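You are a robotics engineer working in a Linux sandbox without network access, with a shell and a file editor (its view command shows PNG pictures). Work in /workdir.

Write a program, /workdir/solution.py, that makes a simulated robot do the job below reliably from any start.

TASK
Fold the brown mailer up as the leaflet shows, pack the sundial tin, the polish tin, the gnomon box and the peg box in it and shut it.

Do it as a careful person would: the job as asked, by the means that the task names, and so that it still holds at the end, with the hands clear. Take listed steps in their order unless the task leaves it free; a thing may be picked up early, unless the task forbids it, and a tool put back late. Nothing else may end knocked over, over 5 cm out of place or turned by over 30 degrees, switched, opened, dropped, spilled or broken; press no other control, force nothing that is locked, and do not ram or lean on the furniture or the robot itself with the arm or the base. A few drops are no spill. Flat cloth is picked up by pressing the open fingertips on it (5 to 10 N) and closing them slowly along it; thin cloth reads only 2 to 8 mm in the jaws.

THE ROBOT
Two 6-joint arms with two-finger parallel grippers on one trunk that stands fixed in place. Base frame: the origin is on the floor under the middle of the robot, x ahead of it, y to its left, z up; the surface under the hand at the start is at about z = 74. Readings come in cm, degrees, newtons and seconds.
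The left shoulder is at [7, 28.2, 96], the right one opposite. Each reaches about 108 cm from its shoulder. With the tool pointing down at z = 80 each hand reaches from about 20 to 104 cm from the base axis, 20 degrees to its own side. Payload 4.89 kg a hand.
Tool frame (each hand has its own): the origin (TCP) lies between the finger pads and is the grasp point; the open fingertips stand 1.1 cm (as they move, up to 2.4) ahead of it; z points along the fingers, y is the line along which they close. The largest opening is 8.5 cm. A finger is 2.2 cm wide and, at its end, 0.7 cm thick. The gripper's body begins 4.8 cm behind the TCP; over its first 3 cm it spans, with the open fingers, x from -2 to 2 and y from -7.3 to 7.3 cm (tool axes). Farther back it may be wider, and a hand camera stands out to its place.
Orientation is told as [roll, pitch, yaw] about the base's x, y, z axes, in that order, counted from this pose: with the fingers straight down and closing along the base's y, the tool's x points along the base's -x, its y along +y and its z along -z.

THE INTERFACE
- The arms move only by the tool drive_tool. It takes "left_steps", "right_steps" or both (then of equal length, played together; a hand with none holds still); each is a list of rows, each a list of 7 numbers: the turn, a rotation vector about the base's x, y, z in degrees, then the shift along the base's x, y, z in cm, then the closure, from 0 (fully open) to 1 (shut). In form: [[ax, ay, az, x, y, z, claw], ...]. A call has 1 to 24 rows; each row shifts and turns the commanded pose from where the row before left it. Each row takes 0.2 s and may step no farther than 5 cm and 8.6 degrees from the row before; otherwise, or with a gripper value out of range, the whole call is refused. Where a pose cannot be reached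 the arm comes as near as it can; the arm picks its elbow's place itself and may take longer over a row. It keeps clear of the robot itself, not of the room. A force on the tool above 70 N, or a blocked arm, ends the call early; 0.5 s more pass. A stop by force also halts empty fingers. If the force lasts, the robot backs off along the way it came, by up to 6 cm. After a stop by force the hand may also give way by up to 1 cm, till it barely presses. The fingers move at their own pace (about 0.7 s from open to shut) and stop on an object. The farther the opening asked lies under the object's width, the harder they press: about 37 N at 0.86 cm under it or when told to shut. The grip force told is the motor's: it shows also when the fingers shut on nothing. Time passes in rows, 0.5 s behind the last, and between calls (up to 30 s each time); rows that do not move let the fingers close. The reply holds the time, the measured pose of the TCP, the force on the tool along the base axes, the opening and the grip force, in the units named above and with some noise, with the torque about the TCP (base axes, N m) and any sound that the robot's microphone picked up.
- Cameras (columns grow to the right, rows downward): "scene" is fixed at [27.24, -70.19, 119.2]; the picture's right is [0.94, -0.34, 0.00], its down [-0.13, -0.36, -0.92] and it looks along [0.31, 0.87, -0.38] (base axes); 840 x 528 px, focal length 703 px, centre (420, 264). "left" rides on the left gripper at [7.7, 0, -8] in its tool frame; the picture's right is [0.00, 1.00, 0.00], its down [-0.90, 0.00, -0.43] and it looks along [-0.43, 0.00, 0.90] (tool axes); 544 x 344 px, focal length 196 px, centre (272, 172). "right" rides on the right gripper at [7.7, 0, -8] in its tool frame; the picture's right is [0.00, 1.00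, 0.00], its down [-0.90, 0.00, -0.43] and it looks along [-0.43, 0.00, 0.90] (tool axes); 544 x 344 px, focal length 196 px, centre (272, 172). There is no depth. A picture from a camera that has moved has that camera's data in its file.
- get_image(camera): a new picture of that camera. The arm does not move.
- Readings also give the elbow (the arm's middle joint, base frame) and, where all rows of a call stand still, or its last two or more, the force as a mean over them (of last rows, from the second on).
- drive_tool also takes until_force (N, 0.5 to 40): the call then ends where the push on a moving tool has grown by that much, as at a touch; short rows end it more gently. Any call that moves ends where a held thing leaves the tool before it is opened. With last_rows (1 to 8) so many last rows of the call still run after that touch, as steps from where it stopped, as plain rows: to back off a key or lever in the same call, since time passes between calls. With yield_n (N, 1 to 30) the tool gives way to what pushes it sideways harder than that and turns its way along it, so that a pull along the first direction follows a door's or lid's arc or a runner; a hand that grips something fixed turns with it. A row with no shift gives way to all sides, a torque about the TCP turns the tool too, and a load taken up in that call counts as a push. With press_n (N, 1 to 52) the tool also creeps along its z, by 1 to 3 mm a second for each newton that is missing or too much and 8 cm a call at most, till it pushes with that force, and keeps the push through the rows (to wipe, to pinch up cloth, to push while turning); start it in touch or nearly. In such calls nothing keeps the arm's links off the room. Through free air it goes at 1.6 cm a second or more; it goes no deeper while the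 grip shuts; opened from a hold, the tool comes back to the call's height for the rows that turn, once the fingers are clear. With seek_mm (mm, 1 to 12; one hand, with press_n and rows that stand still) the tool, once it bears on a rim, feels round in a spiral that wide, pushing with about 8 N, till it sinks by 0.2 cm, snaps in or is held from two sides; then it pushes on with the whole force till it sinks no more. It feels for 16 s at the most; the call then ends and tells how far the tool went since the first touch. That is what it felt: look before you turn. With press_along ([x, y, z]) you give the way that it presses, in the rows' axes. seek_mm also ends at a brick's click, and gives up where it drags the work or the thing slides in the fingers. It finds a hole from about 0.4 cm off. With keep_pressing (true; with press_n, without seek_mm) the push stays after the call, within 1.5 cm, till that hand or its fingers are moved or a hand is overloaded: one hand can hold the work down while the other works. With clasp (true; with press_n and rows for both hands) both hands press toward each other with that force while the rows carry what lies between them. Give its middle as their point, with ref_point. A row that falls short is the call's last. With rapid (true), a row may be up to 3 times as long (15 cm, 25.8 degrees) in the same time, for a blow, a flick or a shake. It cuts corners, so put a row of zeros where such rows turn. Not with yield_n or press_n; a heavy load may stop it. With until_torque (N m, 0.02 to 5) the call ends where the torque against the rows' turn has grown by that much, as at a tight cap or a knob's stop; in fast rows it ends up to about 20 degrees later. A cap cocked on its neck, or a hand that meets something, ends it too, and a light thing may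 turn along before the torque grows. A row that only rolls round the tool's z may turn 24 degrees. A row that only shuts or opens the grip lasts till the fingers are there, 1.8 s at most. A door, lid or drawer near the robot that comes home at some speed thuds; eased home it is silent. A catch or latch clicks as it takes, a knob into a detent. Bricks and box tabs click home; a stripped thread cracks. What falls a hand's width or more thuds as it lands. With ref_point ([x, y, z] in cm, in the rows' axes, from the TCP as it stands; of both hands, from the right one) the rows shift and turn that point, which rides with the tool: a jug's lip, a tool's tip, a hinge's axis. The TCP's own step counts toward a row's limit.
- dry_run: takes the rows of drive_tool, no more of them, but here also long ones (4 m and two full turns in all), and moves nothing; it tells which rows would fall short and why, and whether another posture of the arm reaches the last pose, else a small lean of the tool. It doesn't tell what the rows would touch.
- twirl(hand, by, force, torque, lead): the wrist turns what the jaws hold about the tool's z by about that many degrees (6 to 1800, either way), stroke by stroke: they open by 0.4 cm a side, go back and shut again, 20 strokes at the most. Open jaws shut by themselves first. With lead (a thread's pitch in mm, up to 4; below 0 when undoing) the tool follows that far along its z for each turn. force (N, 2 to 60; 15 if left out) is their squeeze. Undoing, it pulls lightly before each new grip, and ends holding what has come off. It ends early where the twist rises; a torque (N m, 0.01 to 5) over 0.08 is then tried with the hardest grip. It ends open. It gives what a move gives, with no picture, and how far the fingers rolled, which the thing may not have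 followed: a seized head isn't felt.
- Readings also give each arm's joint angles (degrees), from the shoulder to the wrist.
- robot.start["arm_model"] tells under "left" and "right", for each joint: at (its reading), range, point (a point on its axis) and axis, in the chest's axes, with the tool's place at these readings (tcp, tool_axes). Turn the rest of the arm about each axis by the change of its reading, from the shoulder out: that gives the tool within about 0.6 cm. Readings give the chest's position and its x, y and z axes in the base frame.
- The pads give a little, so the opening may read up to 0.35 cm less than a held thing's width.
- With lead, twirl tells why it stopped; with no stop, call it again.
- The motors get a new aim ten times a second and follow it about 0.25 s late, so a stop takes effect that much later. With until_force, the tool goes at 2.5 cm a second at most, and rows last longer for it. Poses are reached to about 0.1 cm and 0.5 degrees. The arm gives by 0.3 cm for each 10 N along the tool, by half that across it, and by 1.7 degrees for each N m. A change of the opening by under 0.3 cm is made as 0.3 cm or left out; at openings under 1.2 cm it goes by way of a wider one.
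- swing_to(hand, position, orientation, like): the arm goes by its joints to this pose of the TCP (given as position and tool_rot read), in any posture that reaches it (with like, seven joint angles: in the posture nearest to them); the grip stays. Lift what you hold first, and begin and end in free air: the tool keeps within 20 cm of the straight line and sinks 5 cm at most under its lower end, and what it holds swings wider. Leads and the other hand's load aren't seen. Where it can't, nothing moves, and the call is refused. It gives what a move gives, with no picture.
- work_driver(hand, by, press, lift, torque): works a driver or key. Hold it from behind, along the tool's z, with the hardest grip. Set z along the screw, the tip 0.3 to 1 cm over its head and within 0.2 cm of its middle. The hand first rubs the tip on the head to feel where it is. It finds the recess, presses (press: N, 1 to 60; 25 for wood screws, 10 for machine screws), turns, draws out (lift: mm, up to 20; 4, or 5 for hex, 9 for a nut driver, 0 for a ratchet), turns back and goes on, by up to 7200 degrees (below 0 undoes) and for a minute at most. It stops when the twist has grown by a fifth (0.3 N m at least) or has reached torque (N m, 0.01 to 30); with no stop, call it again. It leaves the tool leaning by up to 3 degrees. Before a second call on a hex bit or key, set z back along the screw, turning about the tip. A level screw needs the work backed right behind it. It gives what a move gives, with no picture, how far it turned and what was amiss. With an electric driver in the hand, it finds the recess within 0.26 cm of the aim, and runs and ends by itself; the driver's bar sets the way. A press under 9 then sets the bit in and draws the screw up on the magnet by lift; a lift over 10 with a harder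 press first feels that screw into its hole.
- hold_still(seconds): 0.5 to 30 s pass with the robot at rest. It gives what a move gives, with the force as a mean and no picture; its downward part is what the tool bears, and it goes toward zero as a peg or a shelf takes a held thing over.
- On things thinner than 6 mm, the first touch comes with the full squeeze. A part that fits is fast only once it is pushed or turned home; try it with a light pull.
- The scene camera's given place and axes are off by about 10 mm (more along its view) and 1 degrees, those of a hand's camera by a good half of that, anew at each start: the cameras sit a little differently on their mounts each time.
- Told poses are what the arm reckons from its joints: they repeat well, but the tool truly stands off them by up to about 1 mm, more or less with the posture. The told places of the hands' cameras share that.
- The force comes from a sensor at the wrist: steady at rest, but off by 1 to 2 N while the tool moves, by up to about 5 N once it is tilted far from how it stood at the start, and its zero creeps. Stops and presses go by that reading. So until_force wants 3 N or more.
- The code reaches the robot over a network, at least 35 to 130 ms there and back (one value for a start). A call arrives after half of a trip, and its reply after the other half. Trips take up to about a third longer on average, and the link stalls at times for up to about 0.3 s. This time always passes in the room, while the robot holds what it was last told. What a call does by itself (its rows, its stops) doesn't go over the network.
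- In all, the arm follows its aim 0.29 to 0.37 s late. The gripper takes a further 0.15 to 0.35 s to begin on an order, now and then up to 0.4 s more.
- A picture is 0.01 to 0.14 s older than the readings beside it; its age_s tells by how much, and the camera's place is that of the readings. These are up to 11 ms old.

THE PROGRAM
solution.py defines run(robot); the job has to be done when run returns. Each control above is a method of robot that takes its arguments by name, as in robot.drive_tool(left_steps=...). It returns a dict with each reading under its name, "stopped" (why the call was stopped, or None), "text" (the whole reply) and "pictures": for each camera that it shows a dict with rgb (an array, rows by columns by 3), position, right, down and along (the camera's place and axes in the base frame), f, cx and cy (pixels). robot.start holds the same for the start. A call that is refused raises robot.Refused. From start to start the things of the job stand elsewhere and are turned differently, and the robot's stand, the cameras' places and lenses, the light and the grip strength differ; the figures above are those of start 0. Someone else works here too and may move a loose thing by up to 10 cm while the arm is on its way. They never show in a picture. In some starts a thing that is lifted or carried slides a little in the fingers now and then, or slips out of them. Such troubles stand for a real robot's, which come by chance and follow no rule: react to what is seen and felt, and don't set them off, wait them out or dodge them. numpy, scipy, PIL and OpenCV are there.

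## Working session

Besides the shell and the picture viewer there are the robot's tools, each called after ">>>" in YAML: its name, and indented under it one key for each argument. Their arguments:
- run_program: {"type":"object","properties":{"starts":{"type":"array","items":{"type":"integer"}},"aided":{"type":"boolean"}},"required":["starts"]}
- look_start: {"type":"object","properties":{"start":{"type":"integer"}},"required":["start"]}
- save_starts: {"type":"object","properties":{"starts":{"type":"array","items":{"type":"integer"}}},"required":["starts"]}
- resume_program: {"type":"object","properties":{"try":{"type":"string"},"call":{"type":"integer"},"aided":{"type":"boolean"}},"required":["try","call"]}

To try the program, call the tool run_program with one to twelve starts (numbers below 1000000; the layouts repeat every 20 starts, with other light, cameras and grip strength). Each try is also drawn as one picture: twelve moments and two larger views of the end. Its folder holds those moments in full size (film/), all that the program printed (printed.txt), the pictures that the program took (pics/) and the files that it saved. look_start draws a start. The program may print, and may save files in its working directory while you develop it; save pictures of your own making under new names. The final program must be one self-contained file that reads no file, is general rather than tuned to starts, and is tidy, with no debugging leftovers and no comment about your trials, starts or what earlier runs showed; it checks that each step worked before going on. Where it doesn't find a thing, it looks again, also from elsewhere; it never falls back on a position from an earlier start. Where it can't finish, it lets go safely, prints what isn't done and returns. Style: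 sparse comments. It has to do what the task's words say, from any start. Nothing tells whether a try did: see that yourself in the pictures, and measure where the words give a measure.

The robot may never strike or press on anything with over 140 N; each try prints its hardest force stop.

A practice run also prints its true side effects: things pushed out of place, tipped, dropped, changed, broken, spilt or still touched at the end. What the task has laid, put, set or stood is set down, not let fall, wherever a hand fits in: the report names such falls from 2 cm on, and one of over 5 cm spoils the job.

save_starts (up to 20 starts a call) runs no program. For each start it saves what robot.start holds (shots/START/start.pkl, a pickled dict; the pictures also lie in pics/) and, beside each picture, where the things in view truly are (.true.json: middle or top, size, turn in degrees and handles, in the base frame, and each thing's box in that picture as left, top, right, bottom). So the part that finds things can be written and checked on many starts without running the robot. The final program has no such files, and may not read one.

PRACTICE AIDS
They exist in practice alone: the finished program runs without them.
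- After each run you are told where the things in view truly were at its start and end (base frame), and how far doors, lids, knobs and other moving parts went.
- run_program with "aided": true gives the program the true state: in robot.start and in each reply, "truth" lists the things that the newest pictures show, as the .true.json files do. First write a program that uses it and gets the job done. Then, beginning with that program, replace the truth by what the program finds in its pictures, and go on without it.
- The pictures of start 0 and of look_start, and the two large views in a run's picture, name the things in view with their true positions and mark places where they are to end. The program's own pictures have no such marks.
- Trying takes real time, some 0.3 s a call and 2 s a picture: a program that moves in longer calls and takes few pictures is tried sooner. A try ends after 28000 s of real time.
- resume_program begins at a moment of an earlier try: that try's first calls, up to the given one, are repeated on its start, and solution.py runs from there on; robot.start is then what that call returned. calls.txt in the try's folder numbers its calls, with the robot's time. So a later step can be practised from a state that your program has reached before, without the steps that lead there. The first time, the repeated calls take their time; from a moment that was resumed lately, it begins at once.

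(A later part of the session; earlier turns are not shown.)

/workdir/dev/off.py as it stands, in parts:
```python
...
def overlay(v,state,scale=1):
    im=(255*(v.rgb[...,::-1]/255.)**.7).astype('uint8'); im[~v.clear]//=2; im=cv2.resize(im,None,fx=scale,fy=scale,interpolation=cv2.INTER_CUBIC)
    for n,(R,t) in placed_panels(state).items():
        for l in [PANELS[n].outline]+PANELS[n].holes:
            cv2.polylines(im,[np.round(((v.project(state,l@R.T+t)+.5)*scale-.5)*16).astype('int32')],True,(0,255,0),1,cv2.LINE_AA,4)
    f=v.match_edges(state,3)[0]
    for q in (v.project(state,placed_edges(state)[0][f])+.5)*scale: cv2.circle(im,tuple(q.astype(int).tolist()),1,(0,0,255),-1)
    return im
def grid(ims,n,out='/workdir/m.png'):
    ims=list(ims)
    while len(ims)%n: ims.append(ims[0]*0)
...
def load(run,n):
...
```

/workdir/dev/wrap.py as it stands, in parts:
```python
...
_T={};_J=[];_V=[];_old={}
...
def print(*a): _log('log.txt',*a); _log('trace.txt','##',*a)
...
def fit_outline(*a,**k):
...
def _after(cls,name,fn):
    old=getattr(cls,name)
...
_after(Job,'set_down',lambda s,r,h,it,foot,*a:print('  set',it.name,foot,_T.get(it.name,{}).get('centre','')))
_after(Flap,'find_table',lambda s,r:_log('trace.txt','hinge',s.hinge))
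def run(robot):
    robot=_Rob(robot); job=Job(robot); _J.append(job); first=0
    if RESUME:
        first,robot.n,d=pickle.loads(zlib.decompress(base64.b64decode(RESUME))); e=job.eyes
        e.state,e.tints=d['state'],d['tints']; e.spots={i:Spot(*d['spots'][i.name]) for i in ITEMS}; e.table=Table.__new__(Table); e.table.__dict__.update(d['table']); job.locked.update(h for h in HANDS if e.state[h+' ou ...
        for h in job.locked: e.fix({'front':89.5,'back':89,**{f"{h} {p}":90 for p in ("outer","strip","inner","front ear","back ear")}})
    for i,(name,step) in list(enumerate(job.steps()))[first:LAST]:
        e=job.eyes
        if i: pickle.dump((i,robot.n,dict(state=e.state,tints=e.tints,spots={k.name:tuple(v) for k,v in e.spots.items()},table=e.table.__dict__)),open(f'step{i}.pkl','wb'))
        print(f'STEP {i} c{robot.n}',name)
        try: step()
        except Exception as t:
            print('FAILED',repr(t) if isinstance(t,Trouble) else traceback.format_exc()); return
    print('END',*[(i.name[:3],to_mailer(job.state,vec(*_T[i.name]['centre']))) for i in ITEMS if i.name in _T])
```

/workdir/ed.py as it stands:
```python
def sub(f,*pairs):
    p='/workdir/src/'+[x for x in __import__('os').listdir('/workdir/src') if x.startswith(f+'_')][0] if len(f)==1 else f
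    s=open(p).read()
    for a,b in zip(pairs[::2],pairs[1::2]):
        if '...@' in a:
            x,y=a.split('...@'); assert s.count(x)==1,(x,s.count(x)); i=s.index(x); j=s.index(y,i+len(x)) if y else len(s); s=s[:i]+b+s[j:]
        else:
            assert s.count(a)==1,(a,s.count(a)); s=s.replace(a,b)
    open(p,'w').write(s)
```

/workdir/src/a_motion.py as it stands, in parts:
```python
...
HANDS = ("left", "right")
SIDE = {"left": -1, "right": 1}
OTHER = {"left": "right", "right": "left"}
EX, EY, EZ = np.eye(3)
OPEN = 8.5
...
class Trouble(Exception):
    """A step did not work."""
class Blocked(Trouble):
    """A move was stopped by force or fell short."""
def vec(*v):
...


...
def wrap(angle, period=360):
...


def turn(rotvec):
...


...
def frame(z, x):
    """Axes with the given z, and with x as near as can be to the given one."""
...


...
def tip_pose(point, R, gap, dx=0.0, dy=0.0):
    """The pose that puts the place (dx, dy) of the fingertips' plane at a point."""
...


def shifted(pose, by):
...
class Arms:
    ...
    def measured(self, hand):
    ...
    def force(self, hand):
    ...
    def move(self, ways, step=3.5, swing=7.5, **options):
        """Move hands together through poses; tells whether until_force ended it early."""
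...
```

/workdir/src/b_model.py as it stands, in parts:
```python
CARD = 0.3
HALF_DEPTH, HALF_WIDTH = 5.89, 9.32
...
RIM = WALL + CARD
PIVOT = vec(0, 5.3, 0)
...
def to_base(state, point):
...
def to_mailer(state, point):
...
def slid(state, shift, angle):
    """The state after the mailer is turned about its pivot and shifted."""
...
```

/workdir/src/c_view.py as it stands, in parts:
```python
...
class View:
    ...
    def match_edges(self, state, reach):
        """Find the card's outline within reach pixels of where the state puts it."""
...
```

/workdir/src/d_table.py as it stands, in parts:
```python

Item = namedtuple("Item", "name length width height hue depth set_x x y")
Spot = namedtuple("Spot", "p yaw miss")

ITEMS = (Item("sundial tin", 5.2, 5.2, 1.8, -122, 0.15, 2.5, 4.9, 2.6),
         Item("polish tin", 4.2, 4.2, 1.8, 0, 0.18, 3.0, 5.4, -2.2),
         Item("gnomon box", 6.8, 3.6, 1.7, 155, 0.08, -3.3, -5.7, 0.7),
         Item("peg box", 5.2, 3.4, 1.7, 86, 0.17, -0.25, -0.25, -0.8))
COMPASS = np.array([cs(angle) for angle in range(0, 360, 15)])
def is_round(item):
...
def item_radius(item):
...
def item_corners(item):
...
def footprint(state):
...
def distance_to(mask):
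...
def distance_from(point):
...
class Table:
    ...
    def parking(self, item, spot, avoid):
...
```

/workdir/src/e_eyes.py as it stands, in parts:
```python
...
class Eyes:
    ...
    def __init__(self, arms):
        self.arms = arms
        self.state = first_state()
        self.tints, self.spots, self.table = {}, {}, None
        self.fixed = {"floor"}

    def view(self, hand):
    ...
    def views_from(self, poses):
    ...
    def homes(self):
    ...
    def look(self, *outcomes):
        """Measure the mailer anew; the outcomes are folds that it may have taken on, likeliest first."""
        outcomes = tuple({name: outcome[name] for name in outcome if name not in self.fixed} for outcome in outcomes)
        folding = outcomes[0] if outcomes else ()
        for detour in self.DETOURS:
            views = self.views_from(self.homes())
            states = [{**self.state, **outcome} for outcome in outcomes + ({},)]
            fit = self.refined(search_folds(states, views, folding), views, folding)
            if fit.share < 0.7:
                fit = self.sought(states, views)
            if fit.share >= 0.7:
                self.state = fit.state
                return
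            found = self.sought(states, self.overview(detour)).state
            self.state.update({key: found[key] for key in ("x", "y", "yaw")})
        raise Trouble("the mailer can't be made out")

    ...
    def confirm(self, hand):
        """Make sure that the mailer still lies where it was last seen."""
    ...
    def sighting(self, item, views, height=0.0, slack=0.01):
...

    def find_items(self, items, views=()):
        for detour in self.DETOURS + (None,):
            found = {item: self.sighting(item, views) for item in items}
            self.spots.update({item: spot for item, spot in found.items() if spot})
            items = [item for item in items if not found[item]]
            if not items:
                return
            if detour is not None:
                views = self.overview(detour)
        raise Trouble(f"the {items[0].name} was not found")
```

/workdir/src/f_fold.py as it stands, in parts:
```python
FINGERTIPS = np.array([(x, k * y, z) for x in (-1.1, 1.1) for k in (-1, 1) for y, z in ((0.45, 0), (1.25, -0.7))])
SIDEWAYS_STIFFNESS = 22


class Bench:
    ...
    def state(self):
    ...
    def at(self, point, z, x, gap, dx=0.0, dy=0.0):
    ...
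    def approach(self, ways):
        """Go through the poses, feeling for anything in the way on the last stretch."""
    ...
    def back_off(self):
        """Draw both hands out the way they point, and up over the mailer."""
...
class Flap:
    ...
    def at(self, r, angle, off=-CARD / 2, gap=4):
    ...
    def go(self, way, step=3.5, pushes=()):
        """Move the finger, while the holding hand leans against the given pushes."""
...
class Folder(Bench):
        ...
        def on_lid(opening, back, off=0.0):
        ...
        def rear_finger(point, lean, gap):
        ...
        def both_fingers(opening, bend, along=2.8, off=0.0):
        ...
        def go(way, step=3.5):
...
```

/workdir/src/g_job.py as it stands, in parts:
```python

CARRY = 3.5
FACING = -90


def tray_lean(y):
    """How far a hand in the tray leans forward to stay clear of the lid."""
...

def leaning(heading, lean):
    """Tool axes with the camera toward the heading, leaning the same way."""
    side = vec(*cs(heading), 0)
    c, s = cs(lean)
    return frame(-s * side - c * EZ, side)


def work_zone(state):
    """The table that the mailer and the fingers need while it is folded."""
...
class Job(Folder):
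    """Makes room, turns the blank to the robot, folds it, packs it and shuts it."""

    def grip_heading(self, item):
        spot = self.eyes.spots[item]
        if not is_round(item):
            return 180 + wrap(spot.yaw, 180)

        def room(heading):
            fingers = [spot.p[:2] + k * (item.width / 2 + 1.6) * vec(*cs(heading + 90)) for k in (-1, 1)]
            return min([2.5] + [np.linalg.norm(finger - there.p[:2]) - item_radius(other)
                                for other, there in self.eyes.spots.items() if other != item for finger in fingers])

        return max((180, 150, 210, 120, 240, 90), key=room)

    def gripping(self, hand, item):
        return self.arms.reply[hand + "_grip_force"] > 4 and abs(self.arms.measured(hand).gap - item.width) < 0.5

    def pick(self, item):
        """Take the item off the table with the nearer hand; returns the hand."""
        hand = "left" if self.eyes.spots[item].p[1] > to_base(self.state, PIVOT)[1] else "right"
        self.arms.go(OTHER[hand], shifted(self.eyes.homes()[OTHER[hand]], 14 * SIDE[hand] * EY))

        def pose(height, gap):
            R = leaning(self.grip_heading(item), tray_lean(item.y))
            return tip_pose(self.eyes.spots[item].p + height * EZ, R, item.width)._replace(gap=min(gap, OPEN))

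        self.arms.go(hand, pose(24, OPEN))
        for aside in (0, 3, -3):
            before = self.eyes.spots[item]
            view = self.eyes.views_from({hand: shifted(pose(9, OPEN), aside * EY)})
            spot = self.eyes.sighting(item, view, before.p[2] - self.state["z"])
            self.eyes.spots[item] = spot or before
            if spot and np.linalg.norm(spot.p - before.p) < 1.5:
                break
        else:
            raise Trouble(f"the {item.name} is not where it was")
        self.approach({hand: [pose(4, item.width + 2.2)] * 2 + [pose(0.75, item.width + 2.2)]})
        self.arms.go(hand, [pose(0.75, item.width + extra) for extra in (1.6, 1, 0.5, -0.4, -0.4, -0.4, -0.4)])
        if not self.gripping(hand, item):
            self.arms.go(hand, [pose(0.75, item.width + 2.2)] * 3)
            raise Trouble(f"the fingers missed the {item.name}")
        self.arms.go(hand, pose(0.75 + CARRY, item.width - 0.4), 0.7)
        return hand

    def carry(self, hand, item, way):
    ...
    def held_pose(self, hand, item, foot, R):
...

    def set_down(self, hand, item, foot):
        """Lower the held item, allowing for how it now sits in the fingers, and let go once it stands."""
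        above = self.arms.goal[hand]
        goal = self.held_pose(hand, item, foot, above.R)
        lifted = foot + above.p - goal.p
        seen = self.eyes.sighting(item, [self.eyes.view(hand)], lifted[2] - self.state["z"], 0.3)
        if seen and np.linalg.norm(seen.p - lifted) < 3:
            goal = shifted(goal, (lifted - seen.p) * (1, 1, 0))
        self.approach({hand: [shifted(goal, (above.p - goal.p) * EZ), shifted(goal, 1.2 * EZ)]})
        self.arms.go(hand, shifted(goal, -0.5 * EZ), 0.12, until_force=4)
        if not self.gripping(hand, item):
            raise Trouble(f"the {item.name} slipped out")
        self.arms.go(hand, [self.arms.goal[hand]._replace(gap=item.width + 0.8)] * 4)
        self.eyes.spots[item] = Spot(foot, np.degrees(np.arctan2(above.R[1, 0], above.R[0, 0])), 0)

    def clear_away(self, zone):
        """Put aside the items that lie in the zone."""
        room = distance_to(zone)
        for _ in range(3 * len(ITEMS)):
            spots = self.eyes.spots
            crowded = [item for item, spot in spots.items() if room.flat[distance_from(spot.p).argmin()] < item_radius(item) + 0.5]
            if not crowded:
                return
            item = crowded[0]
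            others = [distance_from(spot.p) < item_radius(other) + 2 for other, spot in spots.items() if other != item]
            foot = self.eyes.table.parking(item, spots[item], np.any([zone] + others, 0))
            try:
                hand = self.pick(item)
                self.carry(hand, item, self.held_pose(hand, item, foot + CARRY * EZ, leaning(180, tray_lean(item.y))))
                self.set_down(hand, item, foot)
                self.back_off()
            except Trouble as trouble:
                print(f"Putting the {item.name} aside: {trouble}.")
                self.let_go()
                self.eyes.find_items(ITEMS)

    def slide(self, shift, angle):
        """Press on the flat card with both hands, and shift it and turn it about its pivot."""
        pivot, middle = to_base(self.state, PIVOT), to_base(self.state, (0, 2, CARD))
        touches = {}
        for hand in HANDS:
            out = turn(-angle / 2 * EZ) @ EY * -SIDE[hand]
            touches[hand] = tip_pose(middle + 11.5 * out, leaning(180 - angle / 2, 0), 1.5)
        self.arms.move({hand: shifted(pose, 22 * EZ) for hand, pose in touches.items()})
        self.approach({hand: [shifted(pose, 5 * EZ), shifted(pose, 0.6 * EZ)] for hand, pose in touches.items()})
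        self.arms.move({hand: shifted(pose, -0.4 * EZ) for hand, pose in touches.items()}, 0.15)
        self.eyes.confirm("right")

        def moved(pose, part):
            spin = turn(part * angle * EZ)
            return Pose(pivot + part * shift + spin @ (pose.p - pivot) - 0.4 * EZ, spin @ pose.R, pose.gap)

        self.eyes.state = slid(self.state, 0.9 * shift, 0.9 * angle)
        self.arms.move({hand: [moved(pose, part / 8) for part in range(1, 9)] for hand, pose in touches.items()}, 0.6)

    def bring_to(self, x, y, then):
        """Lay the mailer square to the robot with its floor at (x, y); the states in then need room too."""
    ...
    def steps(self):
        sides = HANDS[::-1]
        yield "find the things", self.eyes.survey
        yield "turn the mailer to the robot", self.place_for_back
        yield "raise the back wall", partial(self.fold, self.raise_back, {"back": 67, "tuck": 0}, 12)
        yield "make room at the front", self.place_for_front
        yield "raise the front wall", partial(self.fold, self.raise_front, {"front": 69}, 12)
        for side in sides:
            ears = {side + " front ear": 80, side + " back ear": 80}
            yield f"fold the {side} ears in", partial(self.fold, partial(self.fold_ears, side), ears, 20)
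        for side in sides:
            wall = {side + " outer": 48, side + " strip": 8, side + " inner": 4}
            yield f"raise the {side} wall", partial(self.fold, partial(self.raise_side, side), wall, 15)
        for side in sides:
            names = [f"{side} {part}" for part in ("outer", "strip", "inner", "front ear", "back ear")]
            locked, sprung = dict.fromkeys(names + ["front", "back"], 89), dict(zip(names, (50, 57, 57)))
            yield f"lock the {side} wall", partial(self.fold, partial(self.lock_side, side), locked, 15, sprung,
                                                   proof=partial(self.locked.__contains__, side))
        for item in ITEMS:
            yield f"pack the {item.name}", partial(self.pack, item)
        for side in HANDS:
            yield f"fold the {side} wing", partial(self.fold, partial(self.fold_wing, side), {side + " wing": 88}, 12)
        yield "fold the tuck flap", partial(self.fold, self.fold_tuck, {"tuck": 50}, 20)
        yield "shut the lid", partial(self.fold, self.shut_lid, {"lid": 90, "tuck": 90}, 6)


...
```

View /workdir/m.png

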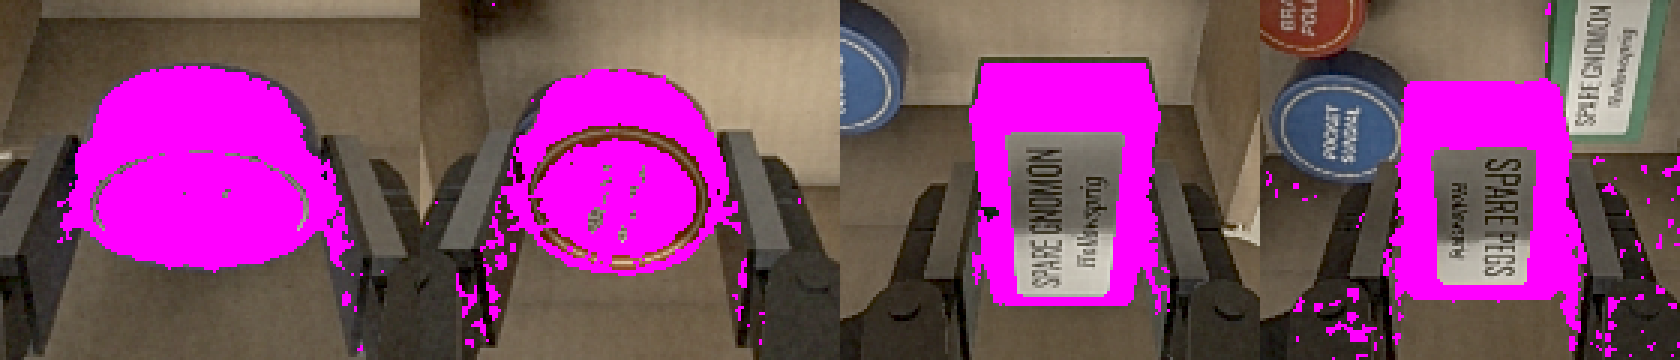

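```bash
cd /workdir && ./G 041_start12 trace | sed -n '8,34p' | cut -c1-200; ./G '041_*' log | grep -v "look\|STEP\|click\|right outer\|left outer" | cut -c1-160
```

```text
14 sight sundial tin 10 (([63.84, -36.54, 73.98]), 0.18) (err, ([-0.06, -0.04, -0.02]), 72)
14 sight polish tin 10 (([79.84, -31.72, 73.98]), 0.21) (err, ([0.04, -0.02, -0.02]), 40)
14 sight gnomon box 10 (([53.31, 16.58, 73.98]), 0.13) (err, ([0.01, 0.08, 0.03]), 0)
14 sight peg box 10 (([65.71, 30.34, 73.98]), 0.27) (err, ([-0.09, 0.04, 0.03]), 0)
14 ## look c15 [0.95, 0.92] (66.8,-7.6,79.9) err(-0.04,0.10,-0.1) 
14 ## z73.98 edge 48.0 right -46.0 depth 95.2
14 ## STEP 1 c15 turn the mailer to the robot
17 c16 pick |r[-31.08 9.05 26.11] F[1 0 0] g8.5 
18 c17 pick |l[21.76 17.55 25.26] F[0 0 0] g8.5 
20 c18 views_from |l[21.74 17.53 10.19] F[0 0 0] g8.5 
20 sight gnomon box 1 (([53.3 , 16.49, 73.98]), 0.14) (err, ([-0. , -0.01, 0.03]), -1)
22 c20 approach |l[21.48 17.47 4.44] F[0 0 0] g5.83 
24 c21 approach |l[21.49 17.43 1.51] F[1 0 7] g5.93 
32 c22 pick |l[21.4 17.38 0.68] F[2 -1 6] g3.69 
34 c23 pick |l[21.48 17.49 1.19] F[0 1 2] g5.97 
34 ## Putting the gnomon box aside: the fingers missed the gnomon box.
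37 c24 back_off |l[23.34 18.01 22.87] F[0 0 -1] g5.76 |r[-31.04 9.03 26.1] F[1 0 -1] g8.5 
37 sight sundial tin 0 None None
37 sight polish tin 0 None None
37 sight gnomon box 0 None None
37 sight peg box 0 None None
41 c25 views_from |l[23.35 12.48 34.37] F[0 -1 0] g8.5 |r[-11.17 6.3 34.75] F[0 0 -1] g8.5 
43 c28 views_from |l[32.85 0.39 34.63] F[0 0 0] g8.5 |r[-15.94 -8.31 34.69] F[0 0 -1] g8.5 
43 sight sundial tin 4 (([63.78, -36.46, 73.98]), 0.24) (err, ([-0.12, 0.04, -0.02]), 80)
43 sight polish tin 4 (([79.88, -31.75, 73.98]), 0.29) (err, ([0.08, -0.05, -0.02]), 20)
43 sight gnomon box 4 (([56.13, 12.83, 73.98]), 0.25) (err, ([-0.17, 0.03, 0.03]), 1)
43 sight peg box 4 (([65.69, 30.36, 73.98]), 0.28) (err, ([-0.11, 0.06, 0.03]), 0)
== 041_start12
14 z73.98 edge 48.0 right -46.0 depth 95.2
34 Putting the gnomon box aside: the fingers missed the gnomon box.
71 set gnomon box [54.4 31.6 73.98] [54.4, 31.5, 74.8]
1032 FAILED Trouble(the fold did not hold)
== 041_start13
14 z74.11 edge 43.2 right -40.8 depth 92.4
38 set sundial tin [54.8 -34. 74.11] [55.3, -34.3, 74.9]
70 set gnomon box [70.8 29.6 74.11] [70.7, 29.5, 74.8]
94 set peg box [50. 34.8 74.11] [50.6, 34.6, 74.8]
874 FAILED Trouble(the fold did not hold)
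== 041_start17
16 z74.06 edge 33.2 right -40.8 depth 82.4
41 set sundial tin [49.2 -34. 74.06] [49.6, -34.0, 74.9]
66 set polish tin [39.2 -27.6 74.06] [40.0, -27.7, 74.9]
96 set peg box [51.2 34.8 74.06] [51.3, 34.9, 74.8]
1069 FAILED Trouble(the fold did not hold)
== 041_start2
16 z74.01 edge 32.8 right -46.0 depth 82.4
41 set sundial tin [48.8 -40.4 74.01] [49.4, -40.4, 74.9]
70 set gnomon box [67.2 29.6 74.01] [67.2, 29.6, 74.8]
97 set peg box [38.4 28.8 74.01] [38.6, 29.0, 74.8]
110 Sliding the mailer: the mailer has moved.
1058 FAILED Trouble(the fold did not hold)
== 041_start4
15 z74.02 edge 43.2 right -50.8 depth 89.2
39 set gnomon box [69.2 29.6 74.02] [69.1, 29.5, 74.8]
64 set peg box [49.2 34.8 74.02] [49.5, 34.6, 74.8]
1237 Packing the sundial tin: the sundial tin slipped out.
1277 set sundial tin [63.37 -2.54 74.32] [64.2, -2.6, 75.2]
1323 set polish tin [58.9 -3.51 74.32] [58.7, -3.7, 75.2]
1367 set gnomon box [61.26 2.84 74.32] [61.0, 2.4, 75.1]
1411 set peg box [60.01 -0.04 74.32] [59.9, 0.0, 75.1]
1576 END (sun, ([4.77, 3.15, 1.18])) (pol, ([5.43, -2.22, 1.18])) (gno, ([-4.99, 0.35, 1.08])) (peg, ([-0.28, -0.94, 1.08]))
== 041_start9
16 z74.03 edge 28.0 right -40.8 depth 77.6
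45 set sundial tin [56.8 -29.6 74.03] [57.3, -29.6, 74.9]
70 set polish tin [34. -27.6 74.03] [33.9, -27.6, 74.9]
99 set gnomon box [71.2 28. 74.03] [71.1, 28.1, 74.8]
126 set peg box [51.6 28.8 74.03] [52.1, 28.7, 74.8]
1026 FAILED Trouble(the fold did not hold)
```

```bash
cd /workdir && grep -n -B3 "has moved" runs/041_start2/trace.txt | cut -c1-160; ls runs/041_start2/v0[5-8]*; cat > dev/q.py <<'E'
exec(open('/workdir/dev/off.py').read())
import re
ims=[]
for run in ('041_start2','041_start17','041_start9','041_start4'):
    ns=[int(m)+1 for m in re.findall(r' c(\d+) slide',open(f'/workdir/runs/{run}/trace.txt').read())]
    for n in ns:
        try: v,s,T=load(run,n)
        except Exception: continue
        f=fit_outline(s,[v],{"x": 0.5, "y": 0.5, "yaw": 2}, (9, 6, 4)); print(run,n,round(f.share,2),v.match_edges(s,4)[-1],end='; ')
        if f.share<0.62: ims.append(overlay(v,s,1))
grid(ims[:4],2)
E
python3 dev/q.py
```

```text
63-105 c62 approach |l[ 7.71 -6.53  5.37] F[0 0 1] g1.52 |r[-7.69 10.62  5.27] F[0 0 1] g1.48 
64-108 c63 approach |l[ 7.67 -6.54  1.  ] F[0 0 0] g1.52 |r[-7.72 10.54  0.96] F[0 1 1] g1.48 
65-110 c64 slide |l[ 7.7  -6.54  0.31] F[1 0 8] g1.52 |r[-7.73 10.56  0.35] F[ 2  2 12] g1.48 
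66:110 ## Sliding the mailer: the mailer has moved.
runs/041_start2/v055.pkl
runs/041_start2/v065.pkl
runs/041_start2/v068.pkl
runs/041_start2/v069.pkl
runs/041_start2/v074.pkl
runs/041_start2/v079.pkl
runs/041_start2/v080.pkl
runs/041_start2/v085.pkl
runs/041_start2/v089.pkl
041_start2 65 0.33 16; 041_start2 74 0.43 10; 041_start2 85 0.4 10; 041_start2 95 0.74 39; 041_start2 105 0.68 39; 041_start2 115 0.47 26; 041_start2 125 0.7 33; 041_start2 170 0.77 28; 041_start17 65 0.67 26; 041_start17 75 0.66 49; 041_start17 85 0.76 38; 041_start17 95 0.72 48; 041_start17 140 0.77 41; 041_start9 80 0.87 39; 041_start9 90 0.8 52; 041_start9 136 0.86 38; 041_start4 50 0.7 36; 041_start4 61 0.91 31; 041_start4 71 0.61 33; 041_start4 115 0.76 41; 
```

View /workdir/m.png

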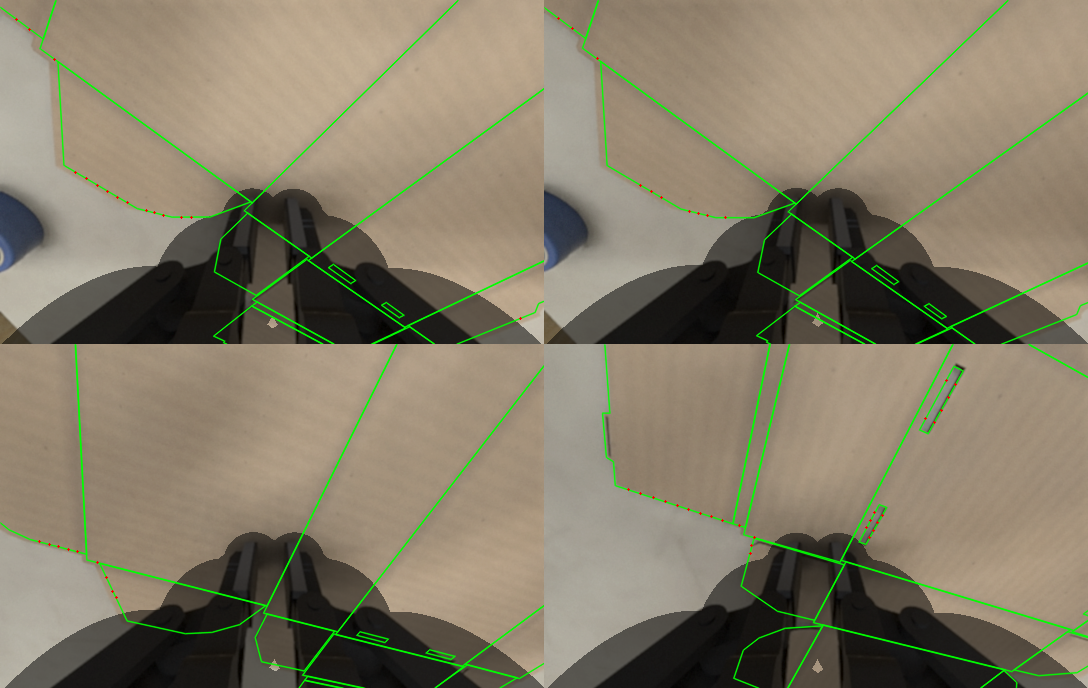

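```bash
cd /workdir && python3 - <<'E'
from ed import sub
sub('e','''    def confirm(self, hand):...@    def sighting''','''    def confirm(self, *hands):
        """Make sure that the mailer still lies where it was last seen."""
        fit = fit_outline(self.state, [self.view(hand) for hand in hands], {"x": 0.5, "y": 0.5, "yaw": 2}, (9, 6, 4))
        moved = np.linalg.norm(to_base(fit.state, PIVOT) - to_base(self.state, PIVOT))
        differs = fit.share < 0.4 or moved > 0.5 or abs(fit.state["yaw"] - self.state["yaw"]) > 2.5
        # After a doubt the mailer is measured from two clear views, which count for more than this one.
        self.doubted = differs and not self.doubted
        if self.doubted:
            raise Trouble("the mailer seems to have moved")

''','''        self.fixed = {"floor"}
''','''        self.fixed, self.doubted = {"floor"}, False
''','''                self.state = fit.state
                return
            found''','''                self.state = fit.state
                return self.notice_moved_items(views)
            found''','''    def find_items(self''','''    def notice_moved_items(self, views):
        for item, known in self.spots.items():
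            spot = self.sighting(item, views)
            if spot and np.linalg.norm(spot.p - known.p) > 2:
                self.spots[item] = spot

    def find_items(self''')
sub('f','''        if self.arms.move({hand: way[-1]...@        for hand in ways:
            self.arms.settle''','''        before = {hand: self.arms.force(hand) for hand in ways}
        touched = self.arms.move({hand: way[-1] for hand, way in ways.items()}, 0.5, until_force=7)
        if touched or any(np.linalg.norm(self.arms.force(hand) - before[hand]) > 5 for hand in ways):
            raise Blocked("something is in the way")
''','''        self.approach({"right": [rear_finger(on_lid(90, -7...@        go([both_fingers(35, 40''','''        start = np.clip(90 - self.state["lid"], 40, 90)
        self.approach({"right": [shifted(rear_finger(on_lid(start, 2, 1.5), 0, 8.4), up * EZ) for up in (9, 0)]})
        go([rear_finger(on_lid(opening, 2), np.interp(opening, [35, 60], [15, 0]), 8.4)
            for opening in np.arange(37, start, 3)[::-1]], 0.6)
''')
sub('g','''    """Makes room, turns...@    def grip_heading''','''    """Makes room, turns the blank to the robot, folds it, packs it and shuts it."""

    def __init__(self, robot):
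        super().__init__(robot)
        self.load = self.place = None
        self.packed = []

    def stand_aside(self, hand):
        self.arms.go(hand, shifted(self.eyes.homes()[hand], -14 * SIDE[hand] * EY))

''','''        self.arms.go(OTHER[hand], shifted(self.eyes.homes()[OTHER[hand]], 14 * SIDE[hand] * EY))
''','''        self.stand_aside(OTHER[hand])
''','''        self.arms.go(hand, pose(0.75 + CARRY''','''        self.load = hand, item
        self.arms.go(hand, pose(0.75 + CARRY''',
'''    def set_down(self...@    def slide(''','''    def set_down(self, hand, item, foot):
        """Lower the held item, and let go once it stands."""
        goal = self.held_pose(hand, item, foot, self.arms.goal[hand].R)
        if not self.arms.go(hand, shifted(goal, 1.2 * EZ), 0.3, until_force=4):
            self.arms.go(hand, shifted(goal, -0.5 * EZ), 0.12, until_force=4)
        if not self.gripping(hand, item):
            raise Trouble(f"the {item.name} slipped out")
        if self.arms.goal[hand].p[2] > goal.p[2] + 2.3:
            raise Blocked("something is in the way")
        self.arms.go(hand, [self.arms.goal[hand]._replace(gap=item.width + 0.8)] * 4)
        self.load = None
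        self.eyes.spots[item] = Spot(foot, np.degrees(np.arctan2(goal.R[1, 0], goal.R[0, 0])), 0)

    def let_go(self):
        """Put a held item back, open fingers that pinch the card, and draw both hands away."""
        if self.load and self.gripping(*self.load):
            hand, item = self.load
            foot, now = self.eyes.spots[item].p, self.arms.aim[hand]
            over = self.held_pose(hand, item, foot + OVER_RIM * EZ, now.R)
            with suppress(Trouble):
                self.carry(hand, item, [shifted(now, (over.p - now.p) * EZ), over])
                self.set_down(hand, item, foot)
        for hand in HANDS:
            gap = self.arms.measured(hand).gap
            if 0.12 < gap < 2.5 and self.arms.reply[hand + "_grip_force"] > 4:
                with suppress(Blocked):
                    self.arms.go(hand, [self.arms.aim[hand]._replace(gap=gap + 2)] * 3)
        self.back_off()

    def put_aside(self, item, zone):
        spots = self.eyes.spots
        others = [distance_from(spot.p) < item_radius(other) + 2 for other, spot in spots.items() if other != item]
        foot = self.eyes.table.parking(item, spots[item], np.any([zone] + others, 0))
        try:
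            hand = self.pick(item)
            self.carry(hand, item, self.held_pose(hand, item, foot + CARRY * EZ, leaning(180, tray_lean(item.set_y))))
            self.set_down(hand, item, foot)
            self.back_off()
        except Trouble as trouble:
            print(f"Putting the {item.name} aside: {trouble}.")
            self.let_go()
            self.eyes.find_items(ITEMS)

    def clear_away(self, zone):
        """Put aside the items that lie in the zone."""
        room = distance_to(zone)
        for _ in range(4 * len(ITEMS)):
            crowded = [item for item, spot in self.eyes.spots.items()
                       if room.flat[distance_from(spot.p).argmin()] < item_radius(item) + 0.5]
            if not crowded:
                return
            self.put_aside(crowded[0], zone)
        raise Trouble(f"the {crowded[0].name} is still in the way")

''','self.eyes.confirm("right")','self.eyes.confirm(*HANDS)',
'''    def bring_to(...@            try:
                far''','''    def bring_to(self, x, y, then=None, slack=1):
        """Lay the mailer square to the robot with its floor at (x, y), and leave room for it at (then, y) too."""
        self.place = x, y
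        goal = {**self.state, "x": x, "y": y, "yaw": FACING}
        for _ in range(12):
            shift, angle = to_base(goal, PIVOT) - to_base(self.state, PIVOT), wrap(FACING - self.state["yaw"])
            if max(abs(shift[0]) / 0.8, abs(shift[1]) / 1.2, abs(angle) / 3) < slack:
                return self.clear_away(work_zone(self.state))
            way = [slid(self.state, part * shift, 0) for part in np.linspace(0, 1, 6)]
            way += [slid(self.state, shift, part * angle) for part in np.linspace(0, 1, 19)]
            swept = distance_to(np.any([footprint(state) for state in way], 0)) < 1.5
            self.clear_away(swept | work_zone(goal) | work_zone({**goal, "x": then or x}))
''','''        x = max(self.state["x"], self.eyes.table.edge + 15)...@    def steps(''','''        self.bring_to(max(self.place[0], self.eyes.table.edge + 15), self.place[1])

    def keep_in_place(self):
        if all(self.state[side + " outer"] < 10 for side in HANDS):
            self.bring_to(*self.place, slack=4)
        self.clear_away(work_zone(self.state))

    def nudge(self, hand, item, start, end):
        """Slide an item over the tray's floor by pressing on its top."""
        def pose(point, z):
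            R = self.axes @ leaning(-90, tray_lean(max(start[1], end[1])))
            return tip_pose(to_base(self.state, (*point, z)), R, 1.3, 1.1)

        top = CARD + item.height
        self.approach({hand: [pose(start, 20), pose(start, RIM + 1), pose(start, top + 2.3)]})
        if self.arms.go(hand, pose(start, top + 0.3), 0.25, until_force=4):
            top += (self.arms.goal[hand].p - pose(start, top).p)[2]
        self.arms.go(hand, pose(start, top - 0.3), 0.12)
        self.arms.go(hand, pose(end, top - 0.3), 0.25)
        self.arms.go(hand, pose(end, top + 1), 0.3)
        self.back_off()

    def in_tray(self, hand):
        """The items seen in the tray, each with its place and turn in the mailer's frame."""
        self.eyes.look()
        self.stand_aside(OTHER[hand])
        found = {}
        for aside in (0, 5, -5):
            views = self.eyes.views_from({hand: self.at((aside, 4, 26), -EZ, -EY, OPEN)})
            for item in ITEMS:
                spot = self.eyes.sighting(item, views, CARD)
                place = spot and to_mailer(self.state, spot.p)[:2]
                if spot and (abs(place) < (HALF_WIDTH, HALF_DEPTH)).all():
                    found.setdefault(item, Spot(place, spot.yaw - self.state["yaw"], spot.miss))
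            if all(item in found for item in self.packed):
                break
        return found

    def arrange(self, hand):
        """Slide the packed items to their places, clear of where the wings and the tuck flap go."""
        for _ in range(5):
            found = self.in_tray(hand)
            astray = {item: np.linalg.norm(tray_place(item, spot.yaw) - spot.p) for item, spot in found.items()}
            item = max(astray, key=astray.get, default=None)
            if not item or astray[item] < 0.5:
                break
            self.nudge(hand, item, found[item].p, tray_place(item, found[item].yaw))
        self.packed = list(found)

    def put_in(self, item):
        def over(x, y, z):
            R = self.axes @ leaning(-90, tray_lean(item.set_y))
            return self.held_pose(hand, item, to_base(self.state, (x, y, z)), R)

        hand = self.pick(item)
        k, out = SIDE[hand], abs(to_mailer(self.state, self.eyes.spots[item].p)[0])
        self.carry(hand, item, over(k * max(19, out), -2, CARRY))
        self.eyes.confirm(OTHER[hand])
        self.carry(hand, item, [over(16 * k, -2, CARRY), over(15 * k, -2, OVER_RIM), over(item.set_x, item.set_y, OVER_RIM)])
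        self.set_down(hand, item, to_base(self.state, (item.set_x, item.set_y, CARD)))
        self.packed.append(item)
        self.back_off()

    def pack(self):
        for _ in range(4 * len(ITEMS)):
            left = [item for item in ITEMS if item not in self.packed]
            if not left:
                return
            item, hand = left[0], "left" if left[0].x < 0 else "right"
            for action in (partial(self.put_in, item), partial(self.arrange, hand)):
                try:
                    action()
                except Trouble as trouble:
                    print(f"Packing the {item.name}: {trouble}.")
                    self.let_go()
            if item not in self.packed:
                self.eyes.find_items([item])
        raise Trouble(f"the {item.name} did not get into the tray")

    def fold(self, action, hoped, slack, *otherwise, prepare=lambda: None, proof=lambda: True):
        """Repeat a fold until its angles are seen to be within slack of those hoped for."""
        for attempt in range(4):
            prepare()
            try:
                action(attempt)
                self.back_off()
            except Trouble as trouble:
                print(f"Folding the {next(iter(hoped))}: {trouble}.")
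                self.let_go()
            self.eyes.look(hoped, *otherwise)
            if proof() and all(self.state[name] > angle - slack for name, angle in hoped.items()):
                return
        raise Trouble("the fold did not hold")

''','''        sides = HANDS[::-1]...@        for side in HANDS:
            yield f"fold the {side} wing"''','''        def folding(*how, **options):
            return partial(self.fold, *how, **options)

        sides = HANDS[::-1]
        yield "find the things", self.eyes.survey
        yield "raise the back wall", folding(self.raise_back, {"back": 67, "tuck": 0}, 12, prepare=self.place_for_back)
        yield "raise the front wall", folding(self.raise_front, {"front": 69}, 12, prepare=self.place_for_front)
        for side in sides:
            action, ears = partial(self.fold_ears, side), {side + " front ear": 80, side + " back ear": 80}
            yield f"fold the {side} ears in", folding(action, ears, 20, prepare=self.keep_in_place)
        for side in sides:
            action, wall = partial(self.raise_side, side), {side + " outer": 48, side + " strip": 8, side + " inner": 4}
            yield f"raise the {side} wall", folding(action, wall, 15, prepare=self.keep_in_place)
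        for side in sides:
            names = [f"{side} {part}" for part in WALL_PARTS]
            upright, sprung = dict.fromkeys(names + ["front", "back"], 89), dict(zip(names, (50, 57, 57)))
            action, clicked = partial(self.lock_side, side), partial(self.locked.issuperset, [side])
            yield f"lock the {side} wall", folding(action, upright, 15, sprung, proof=clicked)
        yield "pack the tins and the boxes", self.pack
''','partial(self.fold, partial(self.fold_wing','folding(partial(self.fold_wing','partial(self.fold, self.fold_tuck','folding(self.fold_tuck','partial(self.fold, self.shut_lid','folding(self.shut_lid',
'CARRY = 3.5\n','CARRY = 3.5\nOVER_RIM = RIM + 2\n','''def leaning(''','''def tray_place(item, yaw):
    half = abs(item_corners(item) @ turn(yaw * EZ).T).max(0)[:2]
    return np.clip((item.x, item.y), vec(-7.7, -4.3) + half, vec(7.7, 5.3) - half)


def leaning(''')
sub('f','''for part in ("outer", "strip", "inner", "front ear", "back ear")''','for part in WALL_PARTS','SIDEWAYS_STIFFNESS = 22\n','SIDEWAYS_STIFFNESS = 22\nWALL_PARTS = ("outer", "strip", "inner", "front ear", "back ear")\n')
sub('d','set_x x y','set_x set_y x y','2.5, 4.9, 2.6','2.5, 2.0, 4.9, 2.6','3.0, 5.4, -2.2','2.7, -2.2, 5.4, -2.2','-3.3, -5.7, 0.7','-3.3, 0.5, -5.7, 0.5','-0.25, -0.25, -0.8','-0.25, -0.8, -0.25, -0.8')
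sub('dev/wrap.py',"job.arms.clicks=2*len(job.locked)\n","job.arms.clicks=2*len(job.locked); job.place=e.state['x'],e.state['y']\n",
"_after(Flap","_after(Job,'in_tray',lambda s,r,h:print('  tray',*[f\"{i.name[:3]}{np.round(q.p,1)}e{np.linalg.norm(q.p-to_mailer(s.state,vec(*_T[i.name]['centre']))[:2]) if i.name in _T else 0:.1f}\"+('' if is_round(i) else f'y{wrap(q.yaw-90,180):.0f}') for i,q in r.items()]))\n_after(Flap")
E
./B; grep -n "prepare()" -A3 src/g_job.py
```

```text
275:            prepare()
276-            try:
277-                action(attempt)
278-                self.back_off()
```

```bash
cd /workdir && python3 - <<'E'
from ed import sub
sub('g','tray_lean(item.y))\n            return tip_pose','tray_lean(item.set_y))\n            return tip_pose')
sub('e','if spot and np.linalg.norm(spot.p - known.p) > 2:','if spot and 2 < np.linalg.norm(spot.p - known.p) < 13:')
E
./B; grep -n "item\.y" src/*.py
```

```text
src/g_job.py:14:    return np.clip((item.x, item.y), vec(-7.7, -4.3) + half, vec(7.7, 5.3) - half)
```

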